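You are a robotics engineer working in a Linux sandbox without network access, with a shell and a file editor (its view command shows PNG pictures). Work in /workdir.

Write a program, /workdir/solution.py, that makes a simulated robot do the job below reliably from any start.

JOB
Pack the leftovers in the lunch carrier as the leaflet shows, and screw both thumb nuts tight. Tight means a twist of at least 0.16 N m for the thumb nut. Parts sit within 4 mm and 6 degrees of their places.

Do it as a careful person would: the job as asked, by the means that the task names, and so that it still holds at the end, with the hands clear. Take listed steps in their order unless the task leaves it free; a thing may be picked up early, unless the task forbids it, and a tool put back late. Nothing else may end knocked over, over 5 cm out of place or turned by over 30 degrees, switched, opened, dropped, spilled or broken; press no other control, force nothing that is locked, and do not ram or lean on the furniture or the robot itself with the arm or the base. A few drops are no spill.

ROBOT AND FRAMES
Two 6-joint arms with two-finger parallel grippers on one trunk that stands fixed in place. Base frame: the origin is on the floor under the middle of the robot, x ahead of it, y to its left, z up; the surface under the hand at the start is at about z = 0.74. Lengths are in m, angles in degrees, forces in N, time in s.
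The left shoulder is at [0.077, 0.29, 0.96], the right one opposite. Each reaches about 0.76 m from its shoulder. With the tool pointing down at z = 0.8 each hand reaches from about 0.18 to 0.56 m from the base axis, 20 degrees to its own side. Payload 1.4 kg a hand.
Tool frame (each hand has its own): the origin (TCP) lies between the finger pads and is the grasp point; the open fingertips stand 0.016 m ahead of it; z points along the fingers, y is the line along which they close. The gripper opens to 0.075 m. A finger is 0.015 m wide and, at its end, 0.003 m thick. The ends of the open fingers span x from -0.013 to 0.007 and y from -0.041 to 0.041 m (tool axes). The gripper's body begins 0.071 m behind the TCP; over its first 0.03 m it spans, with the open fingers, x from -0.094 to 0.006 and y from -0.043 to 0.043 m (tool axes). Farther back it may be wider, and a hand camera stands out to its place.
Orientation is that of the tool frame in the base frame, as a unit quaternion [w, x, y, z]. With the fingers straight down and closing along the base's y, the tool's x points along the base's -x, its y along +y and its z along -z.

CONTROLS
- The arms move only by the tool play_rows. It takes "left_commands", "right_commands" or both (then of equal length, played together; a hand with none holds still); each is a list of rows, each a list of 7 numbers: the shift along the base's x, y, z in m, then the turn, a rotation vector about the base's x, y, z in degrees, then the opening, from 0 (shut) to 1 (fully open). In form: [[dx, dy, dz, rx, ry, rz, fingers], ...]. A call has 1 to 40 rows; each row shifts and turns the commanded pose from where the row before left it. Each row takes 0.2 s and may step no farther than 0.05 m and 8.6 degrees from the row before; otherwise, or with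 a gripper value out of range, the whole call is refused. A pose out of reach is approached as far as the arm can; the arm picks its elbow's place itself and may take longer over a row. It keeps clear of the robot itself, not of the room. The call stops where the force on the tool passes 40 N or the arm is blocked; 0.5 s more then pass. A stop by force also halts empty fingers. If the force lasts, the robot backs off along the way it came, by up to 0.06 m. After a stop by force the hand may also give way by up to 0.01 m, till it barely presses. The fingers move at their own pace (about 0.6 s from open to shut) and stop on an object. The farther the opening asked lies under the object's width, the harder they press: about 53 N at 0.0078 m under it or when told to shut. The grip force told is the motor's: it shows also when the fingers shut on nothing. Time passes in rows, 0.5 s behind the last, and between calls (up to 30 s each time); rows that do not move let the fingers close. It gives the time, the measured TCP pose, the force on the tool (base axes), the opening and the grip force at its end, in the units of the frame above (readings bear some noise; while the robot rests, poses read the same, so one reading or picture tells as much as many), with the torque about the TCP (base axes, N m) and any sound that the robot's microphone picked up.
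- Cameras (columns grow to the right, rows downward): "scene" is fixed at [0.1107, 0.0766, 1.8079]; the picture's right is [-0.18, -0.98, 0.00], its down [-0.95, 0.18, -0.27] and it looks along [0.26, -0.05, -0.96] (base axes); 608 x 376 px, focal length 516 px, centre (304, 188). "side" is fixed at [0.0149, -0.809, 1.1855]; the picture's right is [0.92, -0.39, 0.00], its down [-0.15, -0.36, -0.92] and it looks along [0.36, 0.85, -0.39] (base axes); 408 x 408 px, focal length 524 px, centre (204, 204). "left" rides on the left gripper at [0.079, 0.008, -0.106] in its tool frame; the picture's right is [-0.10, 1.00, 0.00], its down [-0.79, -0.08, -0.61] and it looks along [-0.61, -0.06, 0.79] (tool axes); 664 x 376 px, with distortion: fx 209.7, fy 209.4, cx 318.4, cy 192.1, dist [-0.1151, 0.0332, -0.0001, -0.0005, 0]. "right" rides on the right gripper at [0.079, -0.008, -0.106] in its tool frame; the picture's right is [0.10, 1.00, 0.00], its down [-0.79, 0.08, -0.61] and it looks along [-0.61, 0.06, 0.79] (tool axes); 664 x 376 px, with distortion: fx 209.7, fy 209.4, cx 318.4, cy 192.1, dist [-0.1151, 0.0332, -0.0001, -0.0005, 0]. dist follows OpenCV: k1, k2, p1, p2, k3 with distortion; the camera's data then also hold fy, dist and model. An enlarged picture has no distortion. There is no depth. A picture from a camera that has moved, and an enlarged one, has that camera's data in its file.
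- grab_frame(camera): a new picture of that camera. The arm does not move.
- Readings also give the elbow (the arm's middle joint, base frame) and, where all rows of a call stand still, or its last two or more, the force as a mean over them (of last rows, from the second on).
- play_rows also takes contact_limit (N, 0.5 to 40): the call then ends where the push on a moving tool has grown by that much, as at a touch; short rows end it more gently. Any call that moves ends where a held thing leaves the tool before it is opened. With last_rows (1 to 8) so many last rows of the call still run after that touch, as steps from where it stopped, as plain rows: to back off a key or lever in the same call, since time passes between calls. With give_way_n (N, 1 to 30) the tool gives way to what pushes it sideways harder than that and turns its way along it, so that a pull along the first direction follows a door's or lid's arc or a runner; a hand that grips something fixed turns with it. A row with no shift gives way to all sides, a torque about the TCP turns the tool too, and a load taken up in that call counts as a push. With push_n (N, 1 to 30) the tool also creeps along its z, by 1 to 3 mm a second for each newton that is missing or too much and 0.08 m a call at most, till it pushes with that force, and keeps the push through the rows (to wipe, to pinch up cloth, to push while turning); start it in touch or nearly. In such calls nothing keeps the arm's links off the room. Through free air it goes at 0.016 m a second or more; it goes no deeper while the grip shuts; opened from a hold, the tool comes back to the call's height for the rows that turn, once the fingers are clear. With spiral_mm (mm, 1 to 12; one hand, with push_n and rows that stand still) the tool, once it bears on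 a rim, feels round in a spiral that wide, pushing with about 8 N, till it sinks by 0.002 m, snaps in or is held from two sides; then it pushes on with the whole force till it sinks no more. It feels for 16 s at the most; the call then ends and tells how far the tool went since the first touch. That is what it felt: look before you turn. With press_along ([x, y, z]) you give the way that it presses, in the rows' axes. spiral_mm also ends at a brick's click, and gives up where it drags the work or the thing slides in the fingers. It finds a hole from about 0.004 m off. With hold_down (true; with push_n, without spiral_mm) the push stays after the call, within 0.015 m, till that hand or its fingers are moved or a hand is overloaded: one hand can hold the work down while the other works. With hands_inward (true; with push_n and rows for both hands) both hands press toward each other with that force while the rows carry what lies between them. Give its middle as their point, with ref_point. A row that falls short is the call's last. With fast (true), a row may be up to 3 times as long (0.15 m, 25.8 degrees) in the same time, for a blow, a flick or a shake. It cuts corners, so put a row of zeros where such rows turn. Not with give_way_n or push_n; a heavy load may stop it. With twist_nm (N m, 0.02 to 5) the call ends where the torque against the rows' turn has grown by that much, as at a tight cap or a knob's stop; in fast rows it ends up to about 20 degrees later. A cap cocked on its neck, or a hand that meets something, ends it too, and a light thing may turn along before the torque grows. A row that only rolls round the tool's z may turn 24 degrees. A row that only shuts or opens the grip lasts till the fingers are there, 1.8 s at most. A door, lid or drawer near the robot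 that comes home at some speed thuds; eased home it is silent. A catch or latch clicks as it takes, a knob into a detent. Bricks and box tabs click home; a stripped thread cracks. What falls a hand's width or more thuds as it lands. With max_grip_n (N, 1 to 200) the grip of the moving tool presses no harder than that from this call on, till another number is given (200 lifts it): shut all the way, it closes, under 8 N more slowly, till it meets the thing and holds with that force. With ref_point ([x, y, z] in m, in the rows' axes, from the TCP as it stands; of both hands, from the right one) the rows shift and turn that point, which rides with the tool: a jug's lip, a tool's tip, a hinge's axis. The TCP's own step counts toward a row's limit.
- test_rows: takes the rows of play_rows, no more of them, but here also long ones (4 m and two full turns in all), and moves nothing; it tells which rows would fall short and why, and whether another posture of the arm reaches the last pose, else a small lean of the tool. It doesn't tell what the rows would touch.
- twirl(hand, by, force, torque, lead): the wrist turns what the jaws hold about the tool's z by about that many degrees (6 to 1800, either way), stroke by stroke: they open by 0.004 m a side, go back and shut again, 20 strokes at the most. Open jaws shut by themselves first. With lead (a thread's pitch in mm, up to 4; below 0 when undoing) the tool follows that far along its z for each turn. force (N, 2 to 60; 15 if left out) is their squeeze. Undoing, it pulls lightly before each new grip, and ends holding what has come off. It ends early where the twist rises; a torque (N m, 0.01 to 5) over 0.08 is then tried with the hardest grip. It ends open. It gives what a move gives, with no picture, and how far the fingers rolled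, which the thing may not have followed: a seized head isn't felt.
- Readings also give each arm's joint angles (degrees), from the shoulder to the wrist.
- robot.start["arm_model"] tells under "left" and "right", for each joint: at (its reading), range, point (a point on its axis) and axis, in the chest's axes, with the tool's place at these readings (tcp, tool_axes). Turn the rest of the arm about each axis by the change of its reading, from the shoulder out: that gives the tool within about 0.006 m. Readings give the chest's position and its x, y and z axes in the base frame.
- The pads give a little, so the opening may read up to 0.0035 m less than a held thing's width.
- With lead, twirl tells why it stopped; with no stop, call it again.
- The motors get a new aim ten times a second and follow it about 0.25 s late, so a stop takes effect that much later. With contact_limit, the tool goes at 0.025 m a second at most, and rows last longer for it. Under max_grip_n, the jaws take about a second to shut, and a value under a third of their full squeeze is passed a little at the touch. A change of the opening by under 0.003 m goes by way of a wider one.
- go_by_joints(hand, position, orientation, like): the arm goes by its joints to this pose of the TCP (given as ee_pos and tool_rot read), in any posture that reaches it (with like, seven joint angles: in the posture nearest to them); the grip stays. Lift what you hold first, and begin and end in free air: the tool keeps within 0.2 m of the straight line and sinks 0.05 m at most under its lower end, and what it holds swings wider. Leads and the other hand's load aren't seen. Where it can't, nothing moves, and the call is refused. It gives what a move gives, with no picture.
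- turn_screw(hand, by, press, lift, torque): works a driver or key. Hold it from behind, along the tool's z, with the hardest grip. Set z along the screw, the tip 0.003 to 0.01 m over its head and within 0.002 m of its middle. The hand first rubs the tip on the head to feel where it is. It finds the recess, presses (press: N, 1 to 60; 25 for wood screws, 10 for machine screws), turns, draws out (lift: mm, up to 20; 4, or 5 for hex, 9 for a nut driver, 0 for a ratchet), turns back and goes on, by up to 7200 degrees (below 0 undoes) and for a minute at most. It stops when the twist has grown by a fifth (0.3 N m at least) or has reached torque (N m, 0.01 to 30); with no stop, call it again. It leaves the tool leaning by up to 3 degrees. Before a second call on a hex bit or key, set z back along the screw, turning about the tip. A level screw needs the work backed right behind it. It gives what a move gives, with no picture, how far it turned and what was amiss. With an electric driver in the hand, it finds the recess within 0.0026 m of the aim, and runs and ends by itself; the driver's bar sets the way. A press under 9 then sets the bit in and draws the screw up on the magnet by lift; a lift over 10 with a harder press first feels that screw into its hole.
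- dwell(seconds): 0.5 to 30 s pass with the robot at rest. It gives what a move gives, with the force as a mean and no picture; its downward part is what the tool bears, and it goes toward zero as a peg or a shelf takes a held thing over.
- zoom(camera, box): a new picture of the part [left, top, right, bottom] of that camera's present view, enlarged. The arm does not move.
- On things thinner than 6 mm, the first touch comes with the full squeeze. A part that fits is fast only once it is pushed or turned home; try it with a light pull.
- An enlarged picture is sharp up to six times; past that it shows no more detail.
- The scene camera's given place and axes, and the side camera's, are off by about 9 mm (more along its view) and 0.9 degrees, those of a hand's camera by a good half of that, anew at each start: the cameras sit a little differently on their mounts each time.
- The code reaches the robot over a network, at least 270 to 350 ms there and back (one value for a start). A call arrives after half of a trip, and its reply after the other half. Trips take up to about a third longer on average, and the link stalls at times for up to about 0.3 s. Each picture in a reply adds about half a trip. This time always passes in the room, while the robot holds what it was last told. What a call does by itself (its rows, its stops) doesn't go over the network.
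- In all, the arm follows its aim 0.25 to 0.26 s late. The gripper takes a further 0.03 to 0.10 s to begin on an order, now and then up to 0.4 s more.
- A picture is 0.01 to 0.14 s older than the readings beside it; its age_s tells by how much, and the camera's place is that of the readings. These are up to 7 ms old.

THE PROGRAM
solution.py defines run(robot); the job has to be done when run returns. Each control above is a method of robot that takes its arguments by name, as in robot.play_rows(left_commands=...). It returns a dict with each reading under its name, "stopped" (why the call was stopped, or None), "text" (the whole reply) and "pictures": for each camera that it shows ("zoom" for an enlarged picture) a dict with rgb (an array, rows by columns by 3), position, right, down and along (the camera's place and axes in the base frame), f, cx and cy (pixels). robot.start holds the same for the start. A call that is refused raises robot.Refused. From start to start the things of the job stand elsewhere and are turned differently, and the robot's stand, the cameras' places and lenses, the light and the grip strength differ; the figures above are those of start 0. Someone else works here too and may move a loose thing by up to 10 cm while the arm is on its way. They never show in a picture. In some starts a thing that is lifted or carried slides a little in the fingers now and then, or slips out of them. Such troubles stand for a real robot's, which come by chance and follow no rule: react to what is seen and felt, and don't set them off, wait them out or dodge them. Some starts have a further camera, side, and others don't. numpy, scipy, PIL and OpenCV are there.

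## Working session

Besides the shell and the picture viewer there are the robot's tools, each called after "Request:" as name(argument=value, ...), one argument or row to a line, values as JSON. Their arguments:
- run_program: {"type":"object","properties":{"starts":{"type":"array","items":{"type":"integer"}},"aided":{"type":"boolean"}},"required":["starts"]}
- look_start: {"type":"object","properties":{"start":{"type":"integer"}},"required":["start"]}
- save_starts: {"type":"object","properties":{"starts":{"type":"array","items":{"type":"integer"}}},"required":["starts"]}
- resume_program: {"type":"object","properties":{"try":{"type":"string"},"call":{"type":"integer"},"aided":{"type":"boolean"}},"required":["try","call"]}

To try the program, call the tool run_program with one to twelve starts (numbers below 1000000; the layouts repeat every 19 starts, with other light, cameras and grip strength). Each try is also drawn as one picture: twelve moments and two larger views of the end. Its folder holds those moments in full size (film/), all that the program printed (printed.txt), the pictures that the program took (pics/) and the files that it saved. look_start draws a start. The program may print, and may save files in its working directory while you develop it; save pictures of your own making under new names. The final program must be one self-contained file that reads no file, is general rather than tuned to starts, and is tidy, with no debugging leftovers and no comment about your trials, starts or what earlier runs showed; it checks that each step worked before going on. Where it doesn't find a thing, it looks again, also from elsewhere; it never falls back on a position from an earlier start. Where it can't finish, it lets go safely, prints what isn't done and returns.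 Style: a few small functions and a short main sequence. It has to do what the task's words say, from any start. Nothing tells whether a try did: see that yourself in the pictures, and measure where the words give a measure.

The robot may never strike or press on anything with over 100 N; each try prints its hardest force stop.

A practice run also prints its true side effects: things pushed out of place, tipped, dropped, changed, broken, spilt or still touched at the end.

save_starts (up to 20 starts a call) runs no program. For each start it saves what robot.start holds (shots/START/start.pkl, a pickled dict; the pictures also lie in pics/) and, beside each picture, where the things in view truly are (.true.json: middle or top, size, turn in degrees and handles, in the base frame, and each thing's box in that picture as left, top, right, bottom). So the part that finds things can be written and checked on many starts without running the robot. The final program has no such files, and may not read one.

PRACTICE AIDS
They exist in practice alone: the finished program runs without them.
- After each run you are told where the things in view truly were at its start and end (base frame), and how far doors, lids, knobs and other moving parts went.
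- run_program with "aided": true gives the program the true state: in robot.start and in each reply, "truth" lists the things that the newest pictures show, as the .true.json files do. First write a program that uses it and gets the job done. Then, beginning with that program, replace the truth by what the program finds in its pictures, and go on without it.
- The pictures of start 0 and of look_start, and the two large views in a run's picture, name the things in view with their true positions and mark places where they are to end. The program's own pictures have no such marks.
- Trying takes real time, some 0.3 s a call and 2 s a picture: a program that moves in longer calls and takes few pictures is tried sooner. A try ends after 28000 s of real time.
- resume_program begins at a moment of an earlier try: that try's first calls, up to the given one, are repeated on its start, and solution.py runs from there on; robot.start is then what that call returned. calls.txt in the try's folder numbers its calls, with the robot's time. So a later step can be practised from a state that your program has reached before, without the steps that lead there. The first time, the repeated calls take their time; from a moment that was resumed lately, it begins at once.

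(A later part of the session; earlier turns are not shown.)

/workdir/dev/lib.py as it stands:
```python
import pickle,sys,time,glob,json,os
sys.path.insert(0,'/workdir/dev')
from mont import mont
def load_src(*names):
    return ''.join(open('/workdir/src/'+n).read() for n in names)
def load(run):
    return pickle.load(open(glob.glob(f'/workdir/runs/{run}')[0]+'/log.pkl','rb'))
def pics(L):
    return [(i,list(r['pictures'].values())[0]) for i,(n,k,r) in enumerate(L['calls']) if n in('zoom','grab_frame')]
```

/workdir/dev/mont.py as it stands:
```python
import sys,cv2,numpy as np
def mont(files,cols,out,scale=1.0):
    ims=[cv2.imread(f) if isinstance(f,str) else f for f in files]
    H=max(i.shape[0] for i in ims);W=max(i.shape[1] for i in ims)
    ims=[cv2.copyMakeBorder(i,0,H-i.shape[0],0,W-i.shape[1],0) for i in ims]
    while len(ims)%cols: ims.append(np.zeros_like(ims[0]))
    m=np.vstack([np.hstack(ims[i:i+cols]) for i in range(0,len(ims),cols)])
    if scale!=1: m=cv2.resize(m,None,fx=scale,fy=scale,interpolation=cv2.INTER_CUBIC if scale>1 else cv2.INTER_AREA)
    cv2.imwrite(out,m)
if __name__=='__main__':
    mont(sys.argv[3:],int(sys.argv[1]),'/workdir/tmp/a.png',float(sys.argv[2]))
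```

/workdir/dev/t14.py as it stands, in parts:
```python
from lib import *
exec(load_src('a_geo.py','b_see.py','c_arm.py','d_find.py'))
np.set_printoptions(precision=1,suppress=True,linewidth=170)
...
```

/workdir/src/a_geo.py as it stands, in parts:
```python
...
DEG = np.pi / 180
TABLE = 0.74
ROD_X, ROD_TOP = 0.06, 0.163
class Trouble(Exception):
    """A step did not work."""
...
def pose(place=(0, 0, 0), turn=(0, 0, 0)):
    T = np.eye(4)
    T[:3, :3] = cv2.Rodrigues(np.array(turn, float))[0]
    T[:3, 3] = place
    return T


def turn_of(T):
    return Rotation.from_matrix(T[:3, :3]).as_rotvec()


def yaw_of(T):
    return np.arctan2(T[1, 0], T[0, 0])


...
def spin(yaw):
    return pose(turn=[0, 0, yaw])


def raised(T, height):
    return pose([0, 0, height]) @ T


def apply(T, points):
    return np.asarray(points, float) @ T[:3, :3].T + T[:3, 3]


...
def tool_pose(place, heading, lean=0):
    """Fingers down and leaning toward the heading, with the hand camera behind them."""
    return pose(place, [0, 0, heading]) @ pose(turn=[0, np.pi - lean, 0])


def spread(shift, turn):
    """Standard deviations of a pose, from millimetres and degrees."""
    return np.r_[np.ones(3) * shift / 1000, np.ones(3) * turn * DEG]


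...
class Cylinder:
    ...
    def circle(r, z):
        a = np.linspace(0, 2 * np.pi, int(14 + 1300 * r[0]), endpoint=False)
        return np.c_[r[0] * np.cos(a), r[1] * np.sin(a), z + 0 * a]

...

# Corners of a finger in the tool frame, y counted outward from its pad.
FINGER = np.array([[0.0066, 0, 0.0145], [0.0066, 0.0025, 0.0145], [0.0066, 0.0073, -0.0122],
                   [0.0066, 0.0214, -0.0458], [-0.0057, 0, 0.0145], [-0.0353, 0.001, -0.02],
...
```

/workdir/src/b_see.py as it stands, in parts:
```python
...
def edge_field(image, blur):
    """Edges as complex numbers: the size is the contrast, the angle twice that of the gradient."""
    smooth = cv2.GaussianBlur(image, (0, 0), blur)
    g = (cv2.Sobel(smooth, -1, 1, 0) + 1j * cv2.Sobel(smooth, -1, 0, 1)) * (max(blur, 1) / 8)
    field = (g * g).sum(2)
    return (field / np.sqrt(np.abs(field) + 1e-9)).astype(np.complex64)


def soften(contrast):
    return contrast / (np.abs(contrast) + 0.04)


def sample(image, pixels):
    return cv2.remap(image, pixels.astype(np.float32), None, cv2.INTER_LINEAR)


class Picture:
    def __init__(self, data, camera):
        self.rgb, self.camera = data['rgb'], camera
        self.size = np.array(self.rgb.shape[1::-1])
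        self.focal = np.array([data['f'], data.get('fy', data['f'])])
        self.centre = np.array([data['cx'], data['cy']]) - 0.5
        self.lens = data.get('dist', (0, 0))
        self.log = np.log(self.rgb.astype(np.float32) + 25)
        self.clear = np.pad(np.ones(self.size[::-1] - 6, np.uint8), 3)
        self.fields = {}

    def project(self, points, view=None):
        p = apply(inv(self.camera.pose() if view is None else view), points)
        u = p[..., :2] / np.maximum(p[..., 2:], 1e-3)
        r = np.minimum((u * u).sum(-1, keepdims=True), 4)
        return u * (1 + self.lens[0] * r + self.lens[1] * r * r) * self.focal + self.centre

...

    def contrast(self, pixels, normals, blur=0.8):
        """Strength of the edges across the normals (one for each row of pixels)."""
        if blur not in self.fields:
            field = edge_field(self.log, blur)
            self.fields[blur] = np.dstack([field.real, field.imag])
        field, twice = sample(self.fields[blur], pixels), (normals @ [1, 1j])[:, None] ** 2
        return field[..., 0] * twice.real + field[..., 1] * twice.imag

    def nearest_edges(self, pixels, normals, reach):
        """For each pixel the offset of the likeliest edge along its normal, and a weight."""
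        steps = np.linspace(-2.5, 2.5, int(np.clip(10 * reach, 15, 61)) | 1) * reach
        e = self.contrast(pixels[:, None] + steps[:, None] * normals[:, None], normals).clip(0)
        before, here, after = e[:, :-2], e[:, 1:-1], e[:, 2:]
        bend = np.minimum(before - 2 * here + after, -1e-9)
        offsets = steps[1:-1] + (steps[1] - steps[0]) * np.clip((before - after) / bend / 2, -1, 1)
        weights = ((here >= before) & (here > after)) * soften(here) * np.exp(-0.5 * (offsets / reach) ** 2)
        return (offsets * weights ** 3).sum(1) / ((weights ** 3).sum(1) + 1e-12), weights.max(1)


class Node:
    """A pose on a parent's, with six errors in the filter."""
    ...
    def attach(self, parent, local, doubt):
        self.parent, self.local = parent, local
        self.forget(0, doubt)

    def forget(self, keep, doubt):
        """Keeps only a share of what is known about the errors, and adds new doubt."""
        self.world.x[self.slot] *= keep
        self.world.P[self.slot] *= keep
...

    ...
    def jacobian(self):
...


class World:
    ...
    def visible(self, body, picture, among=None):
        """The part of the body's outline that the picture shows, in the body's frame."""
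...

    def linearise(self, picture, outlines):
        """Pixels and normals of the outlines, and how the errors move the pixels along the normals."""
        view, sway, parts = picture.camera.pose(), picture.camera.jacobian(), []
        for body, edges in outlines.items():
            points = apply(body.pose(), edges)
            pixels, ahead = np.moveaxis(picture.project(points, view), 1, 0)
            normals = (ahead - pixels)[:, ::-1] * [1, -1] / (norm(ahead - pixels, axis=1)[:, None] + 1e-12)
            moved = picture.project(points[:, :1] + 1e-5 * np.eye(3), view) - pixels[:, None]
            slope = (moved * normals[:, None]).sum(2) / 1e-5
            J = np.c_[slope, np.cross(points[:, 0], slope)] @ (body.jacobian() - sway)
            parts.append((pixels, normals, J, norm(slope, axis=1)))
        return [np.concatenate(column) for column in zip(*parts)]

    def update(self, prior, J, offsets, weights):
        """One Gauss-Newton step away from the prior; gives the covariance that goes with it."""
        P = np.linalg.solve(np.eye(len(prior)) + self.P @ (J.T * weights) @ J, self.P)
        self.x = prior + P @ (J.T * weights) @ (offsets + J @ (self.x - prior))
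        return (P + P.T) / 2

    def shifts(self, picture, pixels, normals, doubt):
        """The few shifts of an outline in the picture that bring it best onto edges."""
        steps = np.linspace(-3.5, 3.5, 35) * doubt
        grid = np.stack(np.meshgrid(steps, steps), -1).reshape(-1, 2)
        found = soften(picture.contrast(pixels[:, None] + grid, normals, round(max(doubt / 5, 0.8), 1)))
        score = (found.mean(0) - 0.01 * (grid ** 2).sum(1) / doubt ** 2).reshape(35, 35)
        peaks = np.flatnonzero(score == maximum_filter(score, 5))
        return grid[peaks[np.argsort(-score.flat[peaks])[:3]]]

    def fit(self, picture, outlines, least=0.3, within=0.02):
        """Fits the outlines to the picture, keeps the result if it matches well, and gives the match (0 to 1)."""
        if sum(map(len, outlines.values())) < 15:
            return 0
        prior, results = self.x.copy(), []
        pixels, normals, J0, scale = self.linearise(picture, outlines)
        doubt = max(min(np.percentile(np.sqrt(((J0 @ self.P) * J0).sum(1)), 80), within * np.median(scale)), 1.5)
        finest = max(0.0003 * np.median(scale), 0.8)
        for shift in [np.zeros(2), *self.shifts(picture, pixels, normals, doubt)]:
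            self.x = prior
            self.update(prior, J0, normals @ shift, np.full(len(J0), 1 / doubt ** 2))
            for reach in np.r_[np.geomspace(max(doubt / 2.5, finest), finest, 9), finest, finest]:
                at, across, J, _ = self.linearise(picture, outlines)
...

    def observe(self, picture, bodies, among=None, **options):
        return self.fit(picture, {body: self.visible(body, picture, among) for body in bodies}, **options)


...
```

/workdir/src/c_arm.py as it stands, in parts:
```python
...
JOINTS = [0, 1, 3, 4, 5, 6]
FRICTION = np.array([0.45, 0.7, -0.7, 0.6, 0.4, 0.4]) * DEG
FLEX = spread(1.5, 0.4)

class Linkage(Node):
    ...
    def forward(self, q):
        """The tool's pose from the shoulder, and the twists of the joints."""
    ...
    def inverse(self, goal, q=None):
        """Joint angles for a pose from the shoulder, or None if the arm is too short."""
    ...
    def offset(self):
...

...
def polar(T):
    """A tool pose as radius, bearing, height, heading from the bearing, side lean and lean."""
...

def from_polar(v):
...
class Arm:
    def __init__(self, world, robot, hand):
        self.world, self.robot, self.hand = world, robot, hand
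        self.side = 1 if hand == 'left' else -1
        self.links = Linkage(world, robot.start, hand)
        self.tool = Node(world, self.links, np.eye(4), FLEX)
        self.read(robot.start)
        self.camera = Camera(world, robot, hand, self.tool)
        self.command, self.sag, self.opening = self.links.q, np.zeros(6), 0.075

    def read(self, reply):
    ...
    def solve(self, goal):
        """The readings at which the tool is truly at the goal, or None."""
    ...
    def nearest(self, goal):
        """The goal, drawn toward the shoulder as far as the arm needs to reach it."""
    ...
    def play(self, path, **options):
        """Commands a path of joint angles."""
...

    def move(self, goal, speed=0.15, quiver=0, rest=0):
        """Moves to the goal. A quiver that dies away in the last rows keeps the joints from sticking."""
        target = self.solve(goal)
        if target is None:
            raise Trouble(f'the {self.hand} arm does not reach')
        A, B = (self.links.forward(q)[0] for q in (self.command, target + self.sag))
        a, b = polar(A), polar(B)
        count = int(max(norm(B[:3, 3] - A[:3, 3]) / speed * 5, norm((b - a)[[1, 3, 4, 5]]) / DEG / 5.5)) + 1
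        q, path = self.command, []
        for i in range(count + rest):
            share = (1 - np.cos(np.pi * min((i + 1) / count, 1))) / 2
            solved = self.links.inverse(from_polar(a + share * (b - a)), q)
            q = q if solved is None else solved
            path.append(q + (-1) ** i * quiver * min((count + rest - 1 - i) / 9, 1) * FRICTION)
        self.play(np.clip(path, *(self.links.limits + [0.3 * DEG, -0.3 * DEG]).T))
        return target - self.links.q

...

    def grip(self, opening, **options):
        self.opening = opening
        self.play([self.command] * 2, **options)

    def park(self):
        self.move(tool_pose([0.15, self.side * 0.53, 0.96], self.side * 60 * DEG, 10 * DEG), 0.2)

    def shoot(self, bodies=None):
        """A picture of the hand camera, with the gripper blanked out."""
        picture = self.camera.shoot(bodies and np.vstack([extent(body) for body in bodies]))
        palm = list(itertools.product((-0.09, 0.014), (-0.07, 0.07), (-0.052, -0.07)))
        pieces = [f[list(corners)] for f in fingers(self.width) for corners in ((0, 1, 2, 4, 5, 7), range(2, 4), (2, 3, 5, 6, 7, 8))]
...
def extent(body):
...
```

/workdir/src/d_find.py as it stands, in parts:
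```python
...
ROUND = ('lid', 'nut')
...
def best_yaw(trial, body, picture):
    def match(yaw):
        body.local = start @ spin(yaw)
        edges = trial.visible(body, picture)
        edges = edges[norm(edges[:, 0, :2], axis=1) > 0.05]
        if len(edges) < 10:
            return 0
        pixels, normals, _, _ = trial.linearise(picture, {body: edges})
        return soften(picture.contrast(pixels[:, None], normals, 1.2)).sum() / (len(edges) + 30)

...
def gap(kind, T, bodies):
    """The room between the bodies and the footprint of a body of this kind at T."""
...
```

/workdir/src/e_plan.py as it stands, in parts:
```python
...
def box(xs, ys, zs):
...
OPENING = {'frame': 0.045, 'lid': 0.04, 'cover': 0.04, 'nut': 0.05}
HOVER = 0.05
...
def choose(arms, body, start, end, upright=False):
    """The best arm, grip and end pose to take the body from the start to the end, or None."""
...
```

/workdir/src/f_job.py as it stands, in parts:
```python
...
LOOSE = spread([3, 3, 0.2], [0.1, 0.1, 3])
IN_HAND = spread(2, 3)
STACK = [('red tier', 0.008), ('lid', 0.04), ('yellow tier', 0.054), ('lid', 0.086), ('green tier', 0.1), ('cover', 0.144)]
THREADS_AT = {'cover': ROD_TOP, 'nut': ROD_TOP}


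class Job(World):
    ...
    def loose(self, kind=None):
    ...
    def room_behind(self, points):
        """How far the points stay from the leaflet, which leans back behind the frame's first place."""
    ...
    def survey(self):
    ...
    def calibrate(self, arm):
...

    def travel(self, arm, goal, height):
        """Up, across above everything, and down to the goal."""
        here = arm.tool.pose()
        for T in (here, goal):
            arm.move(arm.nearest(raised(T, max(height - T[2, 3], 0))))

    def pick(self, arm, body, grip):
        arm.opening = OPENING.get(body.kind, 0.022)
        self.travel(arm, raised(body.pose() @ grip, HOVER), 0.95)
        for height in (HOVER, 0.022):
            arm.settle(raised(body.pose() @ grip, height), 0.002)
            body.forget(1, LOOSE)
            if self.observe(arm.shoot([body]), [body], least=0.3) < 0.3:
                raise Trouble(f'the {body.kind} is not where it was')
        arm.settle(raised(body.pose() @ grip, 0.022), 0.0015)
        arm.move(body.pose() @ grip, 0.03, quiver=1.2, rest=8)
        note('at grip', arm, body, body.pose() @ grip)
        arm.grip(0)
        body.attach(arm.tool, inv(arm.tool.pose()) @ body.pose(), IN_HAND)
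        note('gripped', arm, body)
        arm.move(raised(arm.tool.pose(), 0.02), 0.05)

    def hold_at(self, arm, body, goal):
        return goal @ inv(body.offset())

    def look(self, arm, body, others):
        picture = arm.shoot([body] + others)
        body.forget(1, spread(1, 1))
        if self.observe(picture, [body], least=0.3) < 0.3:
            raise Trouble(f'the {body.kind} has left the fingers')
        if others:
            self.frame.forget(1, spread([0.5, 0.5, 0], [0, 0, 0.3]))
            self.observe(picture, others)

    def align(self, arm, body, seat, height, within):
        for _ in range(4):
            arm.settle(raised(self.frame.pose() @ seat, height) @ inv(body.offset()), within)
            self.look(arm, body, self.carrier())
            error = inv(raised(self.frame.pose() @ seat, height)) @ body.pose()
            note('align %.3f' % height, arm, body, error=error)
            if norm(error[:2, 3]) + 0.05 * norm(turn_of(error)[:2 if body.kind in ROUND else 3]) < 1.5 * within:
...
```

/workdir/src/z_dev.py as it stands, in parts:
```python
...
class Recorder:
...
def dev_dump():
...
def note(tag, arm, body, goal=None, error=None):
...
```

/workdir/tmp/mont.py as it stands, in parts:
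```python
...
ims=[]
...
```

```bash
cd /workdir/src; python3 - <<'E'
s=open('b_see.py').read()
i=s.index('    def contrast'); j=s.index('    def nearest_edges')
s=s[:i]+'''    def contrast(self, pixels, normals, blur=0):
        """Strength of the edges across the normals (one for each row of pixels); with a blur, their share nearby."""
        if blur not in self.fields:
            self.fields[blur] = cv2.GaussianBlur(self.fields[0] / (norm(self.fields[0], axis=2)[..., None] + 0.04), (0, 0), blur)
        field, twice = sample(self.fields[blur], pixels), (normals @ [1, 1j])[:, None] ** 2
        return field[..., 0] * twice.real + field[..., 1] * twice.imag

'''+s[j:]
s=s.replace("        self.fields = {}\n","        edges = edge_field(self.log, 0.8)\n        self.fields = {0: np.dstack([edges.real, edges.imag])}\n")
i=s.index('    def linearise'); j=s.index('    def observe')
s=s[:i]+'''    def linearise(self, picture, outlines):
        """Pixels and normals of the outlines, how the errors move the pixels, and the pixels per metre."""
        view, sway, parts = picture.camera.pose(), picture.camera.jacobian(), []
        for body, edges in outlines.items():
            points = apply(body.pose(), edges)
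            pixels, ahead = np.moveaxis(picture.project(points, view), 1, 0)
            normals = (ahead - pixels)[:, ::-1] * [1, -1] / (norm(ahead - pixels, axis=1)[:, None] + 1e-12)
            slope = (picture.project(points[:, :1] + 1e-5 * np.eye(3), view) - pixels[:, None]).swapaxes(1, 2) / 1e-5
            J = np.dstack([slope, np.cross(points[:, :1], slope)]) @ (body.jacobian() - sway)
            parts.append((pixels, normals, J, norm(slope[:, 0], axis=1)))
        return [np.concatenate(column) for column in zip(*parts)]

    def guesses(self, picture, outlines, within, finest):
        """A few states that bring the outlines near edges, bred from random ones on ever sharper pictures."""
        pixels, normals, J, scale = self.linearise(picture, outlines)
        few = slice(None, None, len(pixels) // 150 + 1)
        pixels, normals, J = pixels[few], normals[few], J[few]
        root = np.linalg.cholesky(self.P + 1e-12 * np.eye(len(self.P)))
        _, sizes, ways = np.linalg.svd((J @ root).reshape(-1, len(root)) / np.sqrt(len(pixels)), full_matrices=False)
        ways = root @ ways[:6].T * np.minimum(within * np.median(scale) / (sizes[:6] + 1e-9), 1)
        moves = J @ ways
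        sizes = np.sqrt((moves ** 2).sum(1).mean(0)) + 1e-9
        random = np.random.default_rng(0)
        z = random.normal(0, 1.4, (1500, 6))
        for blur in np.geomspace(max(sizes[0] / 2, 1.5 * finest), 1.5 * finest, 6):
            score = picture.contrast(pixels[:, None] + (moves @ z.T).swapaxes(1, 2), normals, np.ceil(blur)).mean(0)
            best = z[np.argsort(0.004 * (z * z).sum(1) * np.abs(score).max() - score)[:60]]
            z = best.repeat(12, 0) + random.normal(0, 1, (720, 6)) * np.minimum(0.8 * blur / sizes, 0.7)
        kept = [np.zeros(6)]
        for guess in best:
            if min(norm((guess - other) * sizes) for other in kept) > 2.5 * finest:
                kept.append(guess)
        return [self.x + ways @ guess for guess in kept[:4]]

    def refine(self, picture, outlines, prior, finest):
        """Draws the outlines onto the nearest edges; gives the match, the state and its covariance."""
        for reach in np.array([4, 3, 2.3, 1.7, 1.3, 1, 1, 1]) * finest:
            pixels, normals, J, _ = self.linearise(picture, outlines)
            J = (J * normals[..., None]).sum(1)
            offsets, weights = picture.nearest_edges(pixels, normals, reach)
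            pull = J.T * (weights / reach) ** 2 / 4
            P = np.linalg.solve(np.eye(len(prior)) + self.P @ pull @ J, self.P)
            self.x = prior + P @ pull @ (offsets + J @ (self.x - prior))
        near = pixels[:, None] + finest * np.array([[-0.5], [0], [0.5]]) * normals[:, None]
        match = soften(picture.contrast(near, normals).max(1)).mean()
        surprise = (self.x - prior) @ np.linalg.solve(self.P + 1e-12 * np.eye(len(P)), self.x - prior)
        return match - 0.002 * surprise, self.x, (P + P.T) / 2

    def fit(self, picture, outlines, least=0.3, within=0.02):
        """Fits the outlines to the picture, keeps the result if it matches well, and gives the match (0 to 1)."""
        if sum(map(len, outlines.values())) < 15:
            return 0
        prior, results = self.x, []
        finest = max(0.0003 * np.median(self.linearise(picture, outlines)[3]), 0.8)
        for self.x in self.guesses(picture, outlines, within, finest):
            results.append(self.refine(picture, outlines, prior, finest))
        match, x, P = max(results, key=lambda result: result[0])
        self.x, self.P = (x, P) if match >= least else (prior, self.P)
        return match

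'''+s[j:]
open('b_see.py','w').write(s)
s=open('d_find.py').read()
s=s.replace("soften(picture.contrast(pixels[:, None], normals, 1.2)).sum()","picture.contrast(pixels[:, None], normals, 1).sum()")
open('d_find.py','w').write(s)

s=open('c_arm.py').read()
s=s.replace("FRICTION = np.array([0.45, 0.7, -0.7, 0.6, 0.4, 0.4]) * DEG","FRICTION = np.array([0.45, 0.9, -0.7, 0.6, 0.45, 0.45]) * DEG\nSTIFFNESS = np.array([80, 80, 80, 12, 12, 11])")
s=s.replace("self.command, self.sag, self.opening = self.links.q, np.zeros(6), 0.075","self.command, self.bias, self.opening, self.load = self.links.q, np.zeros(6), 0.075, None")
i=s.index('    def move('); j=s.index('    def grip(')
s=s[:i]+'''    def droop(self, q):
        """How far the joints give under the load."""
        if not self.load:
            return np.zeros(6)
        T, J = self.links.forward(q)
        weight = [0, 0, -9.81 * MASS[self.load.kind]]
        return J.T @ np.r_[weight, np.cross(apply(T @ self.load.offset(), [0, 0, 0.012]), weight)] / STIFFNESS

    def move(self, goal, speed=0.18, quiver=False):
        """Moves to the goal. A quiver, which dies away at the end, keeps the joints from sticking short of it."""
        target = self.solve(goal)
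        if target is None:
            raise Trouble(f'the {self.hand} arm does not reach')
        A, B = (self.links.forward(q)[0] for q in (self.command, target + self.bias - self.droop(target)))
        a, b = polar(A), polar(B)
        count = int(max(norm(B[:3, 3] - A[:3, 3]) / speed * 5, norm((b - a)[[1, 3, 4, 5]]) / DEG / 6)) + 1
        path = [self.command]
        for share in (1 - np.cos(np.pi * np.arange(1, count + 1) / count)) / 2:
            q = self.links.inverse(from_polar(a + share * (b - a)), path[-1])
            path.append(path[-1] if q is None else q)
        path = np.array(path[1:] + path[-1:] * 10 * quiver)
        if quiver:
            left = np.arange(len(path))[::-1, None]
            path += (-1) ** left * np.interp(left, [0, 1, 10], [0, 0.6, 2.2]) * FRICTION
        self.play(np.clip(path, *(self.links.limits + [0.3 * DEG, -0.3 * DEG]).T))
        return target - self.links.q

    def settle(self, goal, within=0.0015, speed=0.08):
        """Comes to rest at the goal in free air, and learns how far the joints stay off their command."""
        for _ in range(4):
            self.bias = self.bias + 0.7 * self.move(goal, speed, quiver=True)
            error = inv(goal) @ self.tool.pose()
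            if norm(error[:3, 3]) + 0.05 * norm(turn_of(error)) < within:
                break

'''+s[j:]
open('c_arm.py','w').write(s)
s=open('a_geo.py').read()
s=s.replace("\n# Corners of a finger","MASS = {'frame': 0.87, 'red tier': 0.3, 'yellow tier': 0.3, 'green tier': 0.3, 'lid': 0.06, 'cover': 0.1, 'nut': 0.03}\n\n# Corners of a finger")
open('a_geo.py','w').write(s)
E
cat >> ../dev/lib.py <<'E'
SRC=['a_geo.py','b_see.py','c_arm.py','d_find.py','e_plan.py','f_job.py']
RESTORE='''
def restore(L,o):
    class R: start=L['calls'][0][2]
    w=Job(R); st=o['state']; nodes={}
    for a,q,wd in zip(w.arms,st['q'],st['width']):
        nodes.update({a.hand+'.base':a.links.parent,a.hand+'.tool':a.tool,a.hand+'.cam':a.camera}); a.links.q=q; a.width=wd
    nodes['scene']=w.scene; nodes.update(enumerate(w.bodies))
    for k,(loc,par) in st['local'].items():
        nodes[k].local=loc
        if isinstance(k,int): nodes[k].parent=nodes.get(par)
    w.x=st['x'].copy(); w.P=st['P'].copy()
    pic=Picture(list(L['calls'][o['call']][2]['pictures'].values())[0],nodes[o['cam']])
    pic.clear=np.unpackbits(o['clear'])[:pic.clear.size].reshape(pic.clear.shape)
    return w,pic,[nodes[b] for b in o['bodies']]
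'''
E
cat > ../dev/bench.py <<'E'
from lib import *
exec(load_src(*SRC)+RESTORE)
# bench.py mm deg run... : refit the logged looks from perturbed starts
mm,dg=float(sys.argv[1]),float(sys.argv[2]); rng=np.random.default_rng(0); res={}; t=time.time(); n=0
for run in sys.argv[3:]:
    L=load(run)
    for o in L['obs']:
        if o['cam']=='scene' or not o['kinds'][0] or L['calls'][o['call']][0]!='zoom': continue
        w,pic,B=restore(L,o)
        if o['match']<.3: B[0].forget(1,spread(4,7))
        else: w.x=o['x'].copy()
        m0=w.observe(pic,B); x0=w.x.copy(); out={b:w.visible(b,pic) for b in B}
        if sum(map(len,out.values()))<15: continue
        u0,n0,_,sc=w.linearise(pic,out); e=[]
        for k in range(4):
            w.P=o['state']['P'].copy(); w.x=x0.copy(); B[0].forget(1,spread(mm,dg)); w.x[B[0].slot]+=rng.normal(0,1,6)*spread(mm,dg)*([1,1,1,1,1,0] if B[0].kind in ROUND else 1)
            m=w.observe(pic,B); u=w.linearise(pic,out)[0]; n+=1
            d=np.percentile(np.abs(((u-u0)*n0).sum(1))/sc*1000,90) if B[0].kind not in ROUND else 0
            if B[0].kind in ROUND: p1=B[0].pose(); w.x=x0.copy(); d=norm((p1-B[0].pose())[:3,3])*1000
            e.append('%.1f/%d'%(d,m*100)); res.setdefault(B[0].kind,[]).append(d<1)
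        if os.environ.get('V') or any(float(x.split('/')[0])>1 for x in e): print(run,o['call'],o['kinds'][0],len(B),'%d %d'%(o['match']*100,m0*100),e)
print({k:'%d/%d'%(sum(v),len(v)) for k,v in res.items()},'%.2fs'%((time.time()-t)/n))
E
cd ../dev; V=1 python3 bench.py 3 5 009_start10; python3 t14.py 008_start11 008_start12 | cut -c1-200
```

```text
009_start10 24 frame 1 67 73 ['0.1/72', '0.2/72', '0.0/71', '0.1/74']
009_start10 27 frame 1 69 71 ['0.2/71', '0.1/74', '0.2/74', '0.1/74']
009_start10 42 frame 1 63 75 ['0.1/74', '0.0/75', '0.1/75', '4.4/55']
009_start10 46 frame 1 77 79 ['0.1/76', '0.1/76', '1.4/73', '0.1/77']
009_start10 53 frame 1 66 73 ['0.0/71', '0.2/72', '0.0/72', '0.0/74']
009_start10 61 red tier 1 61 75 ['0.5/69', '0.3/71', '0.6/70', '0.1/74']
009_start10 67 red tier 1 70 74 ['0.6/69', '1.1/68', '1.1/67', '1.0/71']
009_start10 76 red tier 1 21 63 ['0.9/70', '0.8/61', '1.2/70', '0.8/62']
{'frame': '18/20', 'red tier': '8/12'} 0.20s
008_start11 7.8s [] red 5,17/0 yel 5,15/0 gre 4,14/0 cov 5,12/0 lid 4,13 lid 5,12 fra 5,14/1 nut 0,21 nut 5,13
 | 71 68 66 77 73 59 64 31 78 | 72 72 52 58 31 83 73 0 0 | 66 87 75 71 71 72 64 81 19 | 68 71 72 59 72 76 77 33 0
     red -1,13/0 yel 0,10/0 gre -1,10/0 cov 0,8/0 lid -1,7 lid 0,7 fra -1,9/0 nut -5,16 nut -1,8
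008_start12 9.8s [] red -11,10/-1 yel -12,9/0 gre -12,9/0 cov -13,8/0 lid -14,8 lid -13,8 fra -12,8/-1 nut -12,9 nut -14,8
 | 60 80 72 72 59 71 68 85 38 | 75 62 70 60 0 0 0 0 0 | 62 59 87 78 64 71 72 75 63 | 63 72 72 69 67 72 66 0 0
     red -11,8/0 yel -7,8/1 gre -9,5/1 cov -3,6/1 lid 0,4 lid -3,4 fra -5,6/1 nut -7,5 nut -2,9
```

```bash
cd /workdir/dev; cat > t17.py <<'E'
from lib import *
exec(load_src(*SRC)+RESTORE)
L=load('009_start10'); ims=[]
for c in (67,76):
    o=[o for o in L['obs'] if o['call']==c][0]; w,pic,B=restore(L,o)
    B[0].forget(1,spread(3,5))
    for k in range(3):
        w.P=o['state']['P'].copy(); B[0].forget(1,spread(3,5)); m=w.observe(pic,B); print(m)
    k=2.2; im=cv2.resize(np.uint8(255*(pic.rgb[:,:,::-1]/255.)**.7),None,fx=k,fy=k,interpolation=cv2.INTER_CUBIC)
    for u in w.linearise(pic,{B[0]:w.visible(B[0],pic)})[0]: cv2.circle(im,tuple(np.round(((u+.5)*k-.5)*16).astype(int)),20,(255,255,0),-1,cv2.LINE_AA,4)
    ims.append(im[:,380:1180])
mont(ims,2,'/workdir/tmp/a.png')
E
python3 t17.py
```

```text
0.7563573097666669
0.7535855750044781
0.7527881816759464
0.5942640947646309
0.70280506840117
0.7247351784592586
```

View /workdir/tmp/a.png

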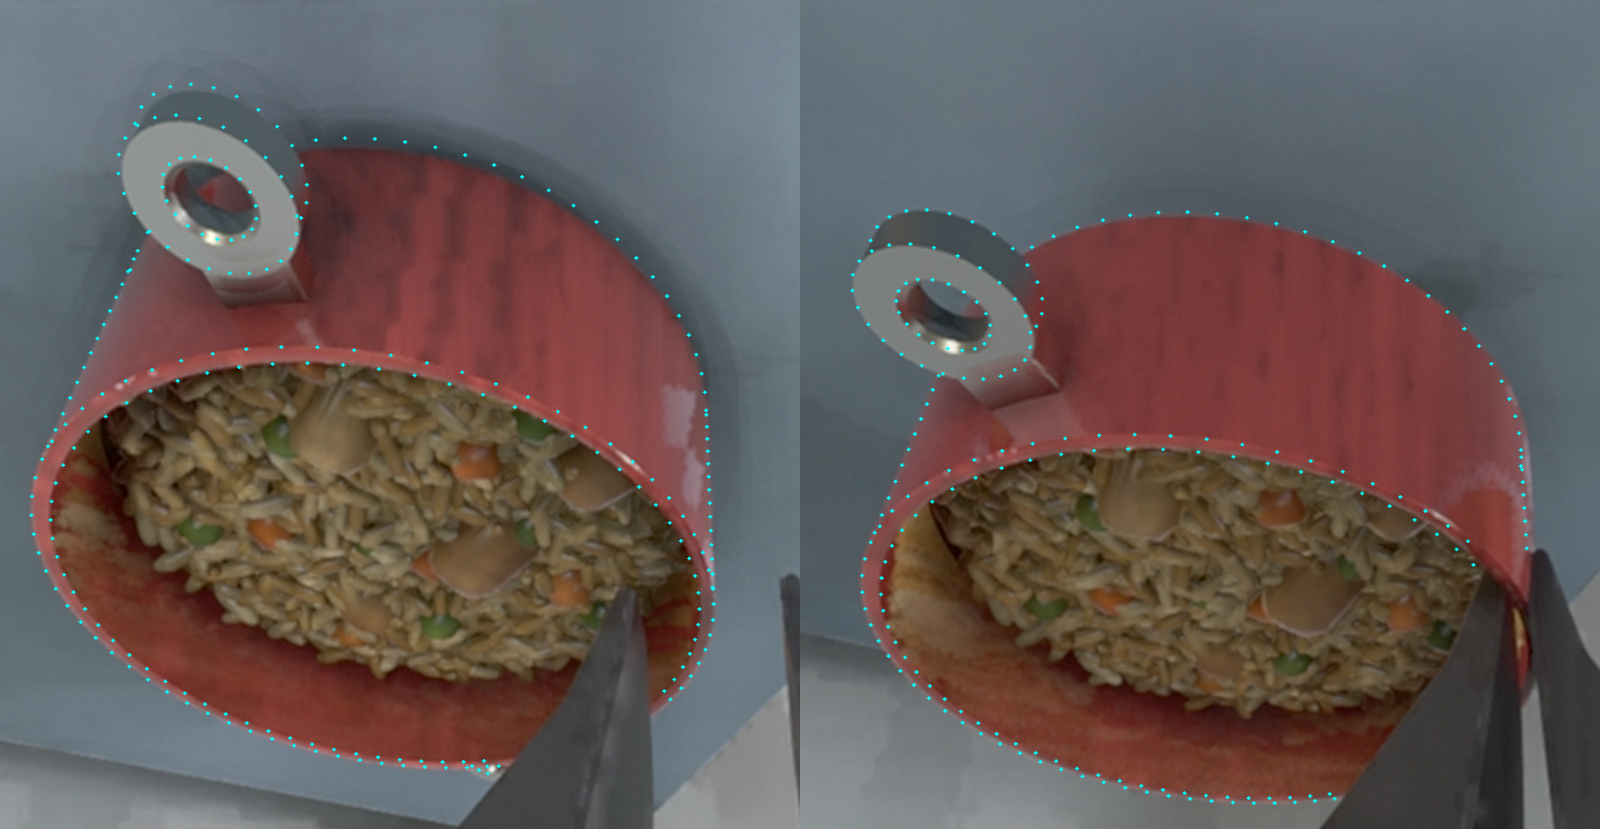

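```bash
cd /workdir/src; python3 - <<'E'
s=open('f_job.py').read()
i=s.index('    def travel(')
s=s[:i]+'''    def travel(self, arm, goal, height):
        """Up, across at this height or more, and to a stop over the goal."""
        for T in (arm.tool.pose(), goal):
            if T is goal or T[2, 3] < height - 0.01:
                arm.move(arm.nearest(raised(T, max(height - T[2, 3], 0))))

    def make_way(self, arm):
        for other in self.arms:
            if other is not arm:
                other.park()

    def pick(self, arm, body, grip):
        self.make_way(arm)
        arm.opening = OPENING.get(body.kind, 0.022)
        self.travel(arm, raised(body.pose() @ grip, HOVER), CLEAR)
        for height, within in ((HOVER, 0.006), (0.024, 0.002)):
            arm.settle(raised(body.pose() @ grip, height), within, 0.15)
            body.forget(1, LOOSE)
            if self.observe(arm.shoot([body]), [body], least=0.4) < 0.4:
                raise Trouble(f'the {body.kind} is not where it was')
        arm.move(body.pose() @ grip, 0.03, quiver=True)
        note('at grip', arm, body, body.pose() @ grip)
        arm.grip(0)
        body.attach(arm.tool, inv(arm.tool.pose()) @ body.pose(), IN_HAND)
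        arm.load = body
        arm.move(raised(arm.tool.pose(), 0.03), 0.05)
        self.look(arm, body, [])
        note('lifted', arm, body, error=grip @ body.offset())

    def look(self, arm, body, others):
        picture = arm.shoot([body] + others)
        body.forget(1, spread(1, 1))
        if self.observe(picture, [body], least=0.4) < 0.4:
            raise Trouble(f'the {body.kind} has left the fingers')
        if others:
            self.frame.forget(1, spread([0.5, 0.5, 0], [0, 0, 0.3]))
            self.observe(picture, others)

    def align(self, arm, body, seat, height, within):
        for _ in range(4):
            arm.settle(raised(self.frame.pose() @ seat, height) @ inv(body.offset()), 1.5 * within)
            self.look(arm, body, self.carrier())
            error = inv(raised(self.frame.pose() @ seat, height)) @ body.pose()
            note('align %.3f' % height, arm, body, error=error)
            if norm(error[:2, 3]) + 0.05 * norm(turn_of(error)[:2 if body.kind in ROUND else 3]) < 1.5 * within:
                return

    def set_down(self, arm, body, goal, parent):
        arm.load = None
        arm.move(raised(goal, -0.002) @ inv(body.offset()), 0.025, quiver=True)
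        note('down', arm, body, error=inv(goal) @ body.pose())
        arm.grip(OPENING.get(body.kind, 0.022))
        body.attach(parent, inv(parent.pose()) @ goal if parent else goal, spread(2, 2))
        arm.move(arm.nearest(raised(arm.tool.pose(), HOVER)), 0.08)
        self.observe(arm.shoot([body]), [body])
        note('released', arm, body, error=inv(goal) @ body.pose())

    def carry(self, arm, body, goal):
        above = goal @ inv(body.offset())
        self.travel(arm, above, above[2, 3] - goal[2, 3] + TABLE + (0.055 if body is self.frame else ROD_TOP + 0.018))

    def shift(self, body, place, plan):
        arm, grip, turn = plan
        print('shift', body.kind, arm.hand, np.round(place[:2, 3], 3), round(np.degrees(np.arccos(-grip[2, 2]))))
        self.pick(arm, body, grip)
        goal = place @ spin(turn)
        self.carry(arm, body, goal)
        arm.settle(raised(goal, 0.015) @ inv(body.offset()), 0.004, 0.12)
        self.look(arm, body, [])
        note('over', arm, body, error=inv(raised(goal, 0.015)) @ body.pose())
        self.set_down(arm, body, goal, None)

    def put_aside(self, body, carrier_place, wanted=lambda place: True):
        """Moves a body to the nearest free place on the table that is clear of the carrier's."""
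        others = [b for b in self.bodies if b is not body]
        carrier = Node(World(), None, carrier_place, spread(0, 0), 'frame')
        start, low, high = body.pose(), *self.table
        spots = box(np.arange(low[0], high[0], 0.02), np.arange(low[1], high[1], 0.02), [TABLE])
        for spot in sorted(spots, key=lambda spot: norm(spot - start[:3, 3])):
            place = pose(spot, [0, 0, yaw_of(start)])
            size = body.solids[0].radius[0]
            if (spot[:2] - size < low).any() or (spot[:2] + size > high).any():
                continue
            if gap(body.kind, place, others) > 0.02 and gap(body.kind, place, [carrier]) > 0.04 and self.room_behind(spot[None]) > size + 0.03:
                plan = choose(self.arms, body, start, place)
                if plan and wanted(place):
                    return self.shift(body, place, plan)
        raise Trouble(f'no room for the {body.kind}')

    def in_the_way(self, place):
        return [b for b in self.loose() if b is not self.frame and gap('frame', place, [b]) < (0.025 if b.kind == 'nut' else 0.012)]

    def fetch_frame(self):
        """Brings the frame to where each hand can stand upright over one of its rods."""
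        spots = box(np.arange(max(self.table[0][0] + 0.046, 0.37), 0.411, 0.01), np.arange(-0.04, 0.051, 0.01), [TABLE])
        places = [pose(spot, [0, 0, -np.pi / 2]) for spot in spots]
        place = min(places, key=lambda T: len(self.in_the_way(T)) + 5 * norm(T[:2, 3] - [0.38, 0]))
        for body in self.in_the_way(place):
            self.put_aside(body, place)
        self.shift(self.frame, place, choose(self.arms, self.frame, self.frame.pose(), place))

    def pack(self, body, seat, arms):
        def plan_from(place):
            return choose(arms, body, place, self.frame.pose() @ seat, body.kind == 'nut')

        if not plan_from(body.pose()):
            self.put_aside(body, self.frame.pose(), plan_from)
        arm, grip, turn = plan_from(body.pose())
        print('pack', body.kind, arm.hand, np.round(grip[:3, 3], 3), round(np.degrees(np.arccos(-grip[2, 2]))))
        self.pick(arm, body, grip)
        seat = seat @ spin(turn)
        clear = ROD_TOP + 0.015 - seat[2, 3]
        self.carry(arm, body, raised(self.frame.pose() @ seat, clear))
        self.align(arm, body, seat, clear, 0.002)
        tips = ROD_TOP - seat[2, 3] - (0.029 if 'tier' in body.kind else 0)
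        self.align(arm, body, seat, 0.02 if body.kind == 'lid' else tips + 0.007, 0.001)
        if body.kind == 'nut':
            return self.screw(arm, body, seat)
        height = 0.005 if body.kind == 'lid' else max(tips - 0.014, 0.005)
        while True:
            arm.bias = arm.bias + 0.3 * arm.move(raised(self.frame.pose() @ seat, height) @ inv(body.offset()), 0.025, quiver=True)
            self.look(arm, body, self.carrier())
            note('down %.3f' % height, arm, body, error=inv(raised(self.frame.pose() @ seat, height)) @ body.pose())
            if height <= 0.005:
                break
            height = max(height - 0.055, 0.005)
        self.set_down(arm, body, self.frame.pose() @ seat, self.frame)

    def screw(self, arm, body, seat):
        tips = ROD_TOP - seat[2, 3]
        arm.move(raised(self.frame.pose() @ seat, tips - 0.008) @ inv(body.offset()), 0.015, quiver=True)
        self.look(arm, body, self.carrier())
        note('on tip', arm, body, error=inv(self.frame.pose() @ seat) @ body.pose())
        arm.load = None
        for k in range(4):
            reply = self.robot.twirl(hand=arm.hand, by=720, lead=1.5, torque=0.2, force=20)
            arm.read(reply)
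            print({k: v for k, v in reply.items() if k not in ('text', 'truth', 'pictures') and not any(x in k for x in ('chest', 'elbow', 'ee_pos', 'tool_rot', 'left_' if arm.side < 0 else 'right_'))})
            body.attach(self.frame, inv(self.frame.pose()) @ body.pose(), spread(2, 1))
            self.observe(arm.shoot([body]), [body])
            note('twirled', arm, body, error=inv(self.frame.pose() @ seat) @ body.pose())
        arm.command, arm.opening = arm.links.q, 0.045
        arm.move(arm.nearest(raised(arm.tool.pose(), HOVER)), 0.05)
        arm.bias = 0 * arm.bias
'''
s=s.replace("THREADS_AT = {'cover': ROD_TOP, 'nut': ROD_TOP}\n","").replace("IN_HAND = spread(2, 3)","IN_HAND = spread(3, 5)")
open('f_job.py','w').write(s)
s=open('c_arm.py').read()
s=s.replace('''    def park(self):
        self.move(tool_pose([0.15, self.side * 0.53, 0.96], self.side * 60 * DEG, 10 * DEG), 0.2)
''','''    def park(self):
        rest, here = tool_pose([0.15, self.side * 0.53, CLEAR], self.side * 60 * DEG, 10 * DEG), self.tool.pose()
        if norm((rest - here)[:3, 3]) > 0.06:
            if here[2, 3] < CLEAR - 0.015:
                self.move(self.nearest(raised(here, CLEAR - here[2, 3])))
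            self.move(rest)
''').replace("FLEX = spread","CLEAR = 0.96\nFLEX = spread")
open('c_arm.py','w').write(s)
s=open('b_see.py').read()
s=s.replace("np.array([4, 3, 2.3, 1.7, 1.3, 1, 1, 1])","np.array([3, 3, 2.5, 2, 2, 1.5, 1.5, 1, 1, 1])")
open('b_see.py','w').write(s)
E
cat > x2.py <<'E'
def run(robot):
    robot = Recorder(robot)
    try:
        job = Job(robot); job.survey(); job.first_place = job.frame.pose()[:3, 3]
        points = np.vstack([extent(b) for b in job.bodies])[:, :2]; job.table = points.min(0), points.max(0)
        for arm in job.arms: job.calibrate(arm)
        job.fetch_frame()
        for kind, z in STACK:
            job.pack(job.loose(kind)[0], pose([0, 0, z]), job.arms)
        for arm in job.arms:
            seat = max((pose([x, 0, 0.1495]) for x in (-ROD_X, ROD_X)), key=lambda T: arm.side * (job.frame.pose() @ T)[1, 3])
            job.pack(max(job.loose('nut'), key=lambda b: arm.side * b.pose()[1, 3]), seat, [arm])
        for arm in job.arms: arm.park()
        job.scene.shoot(extent(job.frame))
    except Trouble as e: print('TROUBLE', e)
    finally: dev_dump()
E
./mk.sh a_geo.py b_see.py c_arm.py d_find.py e_plan.py f_job.py z_dev.py x2.py
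```

```text
(no output)
```

Request:
run_program(
  starts=[10,4,17],
  aided=true,
)

```text
start 10: the program ran to its end; ended at 185 s after 74 calls; force stops 0; side effects: none; picture: runs/011_start10/film.png
truly, at the start (base frame, m): carrier frame middle [0.46, 0.004, 0.821], turned -89.0 degrees; fried rice tier middle [0.515, 0.378, 0.762], turned 32.0 degrees; chicken tier middle [0.456, 0.208, 0.762], turned -87.0 degrees; broccoli tier middle [0.301, 0.25, 0.762], turned 93.0 degrees; inner lid middle [0.358, -0.155, 0.747], turned -93.0 degrees; inner lid middle [0.364, -0.353, 0.747], turned 2.0 degrees; carrier cover middle [0.482, -0.188, 0.762], turned -86.0 degrees; thumb nut middle [0.366, 0.403, 0.748], turned 49.0 degrees; thumb nut middle [0.302, -0.043, 0.748], turned 14.0 degrees; carrier leaflet middle [0.608, -0.01, 0.888], turned -90.0 degrees
truly, at the end (base frame, m): carrier frame middle [0.386, 0.006, 0.821], turned -100.0 degrees; fried rice tier middle [0.386, 0.006, 0.772], turned -100.0 degrees; chicken tier middle [0.456, 0.208, 0.762], turned -87.0 degrees; broccoli tier middle [0.301, 0.25, 0.762], turned 93.0 degrees; inner lid middle [0.358, -0.155, 0.747], turned -93.0 degrees; inner lid middle [0.364, -0.353, 0.747], turned 2.0 degrees; carrier cover middle [0.482, -0.188, 0.762], turned -86.0 degrees; thumb nut middle [0.366, 0.403, 0.748], turned 49.0 degrees; thumb nut middle [0.302, -0.043, 0.748], turned 14.0 degrees; carrier leaflet middle [0.608, -0.01, 0.888], turned -90.0 degrees; short log middle [0.404, -0.63, 0.754], turned -3.0 degrees; window log middle [0.334, -0.76, 0.754], turned -92.0 degrees; door log middle [0.394, -0.76, 0.754], turned -87.0 degrees; window log middle [0.459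, -0.76, 0.754], turned -88.0 degrees
shift frame left [0.39 0.  ] 20
 25   72s at grip      err   2.5   0.4   1.7 r -0.1  0.4  0.2 m 0 71 72 | true z 0.740 tilt 0 xy [0.46, 0.004] yaw -89 est z 0.7402 tilt 0.1 w 45.1
 28   76s lifted       err   0.3  -3.8   3.2 r -0.4 -0.5  0.9 m 77 | true z 0.752 tilt 2 xy [0.456, 0.007] yaw -88 est z 0.7591 tilt 1.7 w 5.6
 32   82s over         err   1.8   6.4  -1.9 r -1.9  0.8 -0.8 m 51 | true z 0.749 tilt 2 xy [0.382, -0.002] yaw -94 est z 0.7531 tilt 2.1 w 5.6
 33   87s down         err  12.4   0.7  -0.8 r  0.4 -1.3  0.7 | true z 0.740 tilt 0 xy [0.386, 0.006] yaw -101 est z 0.7392 tilt 1.4 w 5.7
 36   90s released     err   2.1   1.4   1.0 r -0.0  0.2 -9.8 m 62 | true z 0.740 tilt 0 xy [0.386, 0.006] yaw -101 est z 0.7410 tilt 0.2 w 44.8
pack red tier left [-0.003  0.047  0.044] 20
 45  116s at grip      err  -0.9  -2.0  -0.5 r  0.1 -0.3  0.0 m 71 74 | true z 0.740 tilt 0 xy [129 372] yaw 32 est z 0.7399 tilt 0.0 w 21.9
 48  119s lifted       err   1.4   0.7   0.1 r  0.4  0.4  1.2 m 75 | true z 0.762 tilt 1 xy [130 372] yaw 34 est z 0.7641 tilt 0.7 w 4.0
 55  140s align 0.170  err   1.2   2.9   0.4 r  0.4  0.2  0.3 m 74 71 | true z 0.917 tilt 1 xy [ 3 -2] yaw -100 est z 0.9196 tilt 0.4 w 4.0
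 57  144s align 0.170  err   1.6  -1.4   2.1 r -0.0 -0.1 -0.0 m 74 71 | true z 0.919 tilt 1 xy [-2 -1] yaw -100 est z 0.9213 tilt 0.4 w 4.0
 62  157s align 0.133  err  -0.6  -2.0  -2.3 r -0.2  0.2  0.3 m 72 77 | true z 0.876 tilt 2 xy [-1  2] yaw -100 est z 0.8798 tilt 0.2 w 4.0
 64  161s align 0.133  err  -0.2   0.2  -1.5 r -0.0 -0.0 -0.2 m 74 79 | true z 0.878 tilt 1 xy [1 0] yaw -101 est z 0.8806 tilt 0.4 w 4.0
 66  165s down 0.112   err  -0.1  -1.3  -4.4 r -0.0  0.3 -0.2 m 74 77 | true z 0.854 tilt 2 xy [-1  1] yaw -100 est z 0.8567 tilt 0.1 w 4.0
 68  171s down 0.057   err   0.8  -0.2   3.1 r -0.0 -0.3 -0.3 m 72 76 | true z 0.808 tilt 2 xy [0 0] yaw -100 est z 0.8092 tilt 0.7 w 4.0
 70  177s down 0.005   err   1.0   0.5   1.7 r  0.1 -0.3  0.2 m 74 73 | true z 0.754 tilt 2 xy [1 0] yaw -100 est z 0.7558 tilt 0.6 w 4.0
 71  181s down         err   1.1  -0.1   1.3 r  0.3  0.1 -0.0 | true z 0.749 tilt 2 xy [1 0] yaw -100 est z 0.7504 tilt 0.4 w 4.0
 74  184s released     err   1.4   0.3   0.5 r  0.2 -0.9  0.8 m 73 | true z 0.750 tilt 0 xy [0 0] yaw -100 est z 0.7496 tilt 1.3 w 22.3
TROUBLE no room for the lid

start 4: the program ran to its end; ended at 137 s after 52 calls; force stops 0; side effects: lt frame is still touched; picture: runs/011_start4/film.png
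truly, at the start (base frame, m): carrier frame middle [0.464, -0.01, 0.821], turned -90.0 degrees; fried rice tier middle [0.412, 0.354, 0.762], turned 163.0 degrees; chicken tier middle [0.48, 0.165, 0.762], turned -86.0 degrees; broccoli tier middle [0.355, 0.191, 0.762], turned -98.0 degrees; inner lid middle [0.34, -0.152, 0.747], turned -98.0 degrees; inner lid middle [0.407, -0.342, 0.747], turned -76.0 degrees; carrier cover middle [0.475, -0.182, 0.762], turned -86.0 degrees; thumb nut middle [0.379, -0.027, 0.748], turned 7.0 degrees; thumb nut middle [0.313, 0.032, 0.748], turned -45.0 degrees; carrier leaflet middle [0.616, -0.021, 0.888], turned -90.0 degrees
truly, at the end (base frame, m): carrier frame middle [0.398, -0.002, 0.833], turned -95.0 degrees; fried rice tier middle [0.412, 0.354, 0.762], turned 163.0 degrees; chicken tier middle [0.48, 0.165, 0.762], turned -86.0 degrees; broccoli tier middle [0.355, 0.191, 0.762], turned -98.0 degrees; inner lid middle [0.34, -0.152, 0.747], turned -98.0 degrees; inner lid middle [0.407, -0.342, 0.747], turned -76.0 degrees; carrier cover middle [0.475, -0.182, 0.762], turned -86.0 degrees; thumb nut middle [0.312, 0.088, 0.748], turned -114.0 degrees; thumb nut middle [0.313, 0.032, 0.748], turned -45.0 degrees; carrier leaflet middle [0.616, -0.021, 0.888], turned -90.0 degrees; short log middle [0.404, -0.63, 0.754], turned -3.0 degrees; window log middle [0.334, -0.76, 0.754], turned -92.0 degrees; door log middle [0.394, -0.76, 0.754], turned -87.0 degrees; window log middle [0.459, -0.76, 0.754], turned -88.0 degrees
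shift nut left [0.306 0.091] 20
 26   79s at grip      err  -0.5  -0.9  -1.0 r  0.2 -0.0 -0.2 m 0 88 88 | true z 0.740 tilt 0 xy [-85 -17] yaw 7 est z 0.7400 tilt 0.0 w 49.9
 29   82s lifted       err   0.5   0.3  -1.9 r -0.0  1.0  0.0 m 82 | true z 0.760 tilt 1 xy [-88 -15] yaw 6 est z 0.7607 tilt 1.6 w 24.6
 33   96s over         err   0.8  -0.8  -0.0 r  0.3 -0.5 -0.0 m 85 | true z 0.755 tilt 1 xy [-154   99] yaw -114 est z 0.7550 tilt 0.6 w 24.6
 34  100s down         err  -0.6   2.2  -0.4 r  0.4 -0.2 -0.1 | true z 0.740 tilt 1 xy [-152   98] yaw -114 est z 0.7396 tilt 0.5 w 24.6
 37  103s released     err  -0.2   0.4  -0.2 r -0.5 -0.1 -0.0 m 84 | true z 0.740 tilt 0 xy [-152   98] yaw -114 est z 0.7398 tilt 0.5 w 50.7
shift frame left [0.4 0. ] 20
 44  123s at grip      err  -1.0   0.7  -1.0 r -0.1  0.0  0.0 m 72 73 | true z 0.740 tilt 0 xy [0.464, -0.01] yaw -90 est z 0.7402 tilt 0.1 w 45.5
 47  127s lifted       err   1.6   1.6  -1.4 r  0.1 -0.6  0.3 m 78 | true z 0.754 tilt 1 xy [0.463, -0.008] yaw -90 est z 0.7599 tilt 0.9 w 5.7
TROUBLE the frame has left the fingers

start 17: the program ran to its end; ended at 9 s after 5 calls; force stops 0; side effects: none; picture: runs/011_start17/film.png
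truly, at the start (base frame, m): carrier frame middle [0.514, 0.04, 0.821], turned -90.0 degrees; fried rice tier middle [0.506, 0.386, 0.762], turned -170.0 degrees; chicken tier middle [0.532, 0.234, 0.762], turned -93.0 degrees; broccoli tier middle [0.39, 0.201, 0.762], turned -92.0 degrees; inner lid middle [0.4, -0.134, 0.747], turned -15.0 degrees; inner lid middle [0.548, -0.284, 0.747], turned -77.0 degrees; carrier cover middle [0.527, -0.141, 0.762], turned -91.0 degrees; thumb nut middle [0.374, 0.023, 0.748], turned 166.0 degrees; thumb nut middle [0.361, -0.226, 0.748], turned -37.0 degrees; carrier leaflet middle [0.658, 0.04, 0.888], turned -90.0 degrees; short log middle [0.454, -0.58, 0.754], turned -3.0 degrees
truly, at the end (base frame, m): carrier frame middle [0.514, 0.04, 0.821], turned -90.0 degrees; fried rice tier middle [0.506, 0.386, 0.762], turned -170.0 degrees; chicken tier middle [0.532, 0.234, 0.762], turned -93.0 degrees; broccoli tier middle [0.39, 0.201, 0.762], turned -92.0 degrees; inner lid middle [0.4, -0.134, 0.747], turned -15.0 degrees; inner lid middle [0.548, -0.284, 0.747], turned -77.0 degrees; carrier cover middle [0.527, -0.141, 0.762], turned -91.0 degrees; thumb nut middle [0.374, 0.023, 0.748], turned 166.0 degrees; thumb nut middle [0.361, -0.226, 0.748], turned -37.0 degrees; window log middle [0.384, -0.71, 0.754], turned -92.0 degrees; short log middle [0.454, -0.58, 0.754], turned -3.0 degrees; door log middle [0.444, -0.71, 0.754], turned -87.0 degrees; window log middle [0.509, -0.71, 0.754], turned -88.0 degrees
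TROUBLE not found: lid
```

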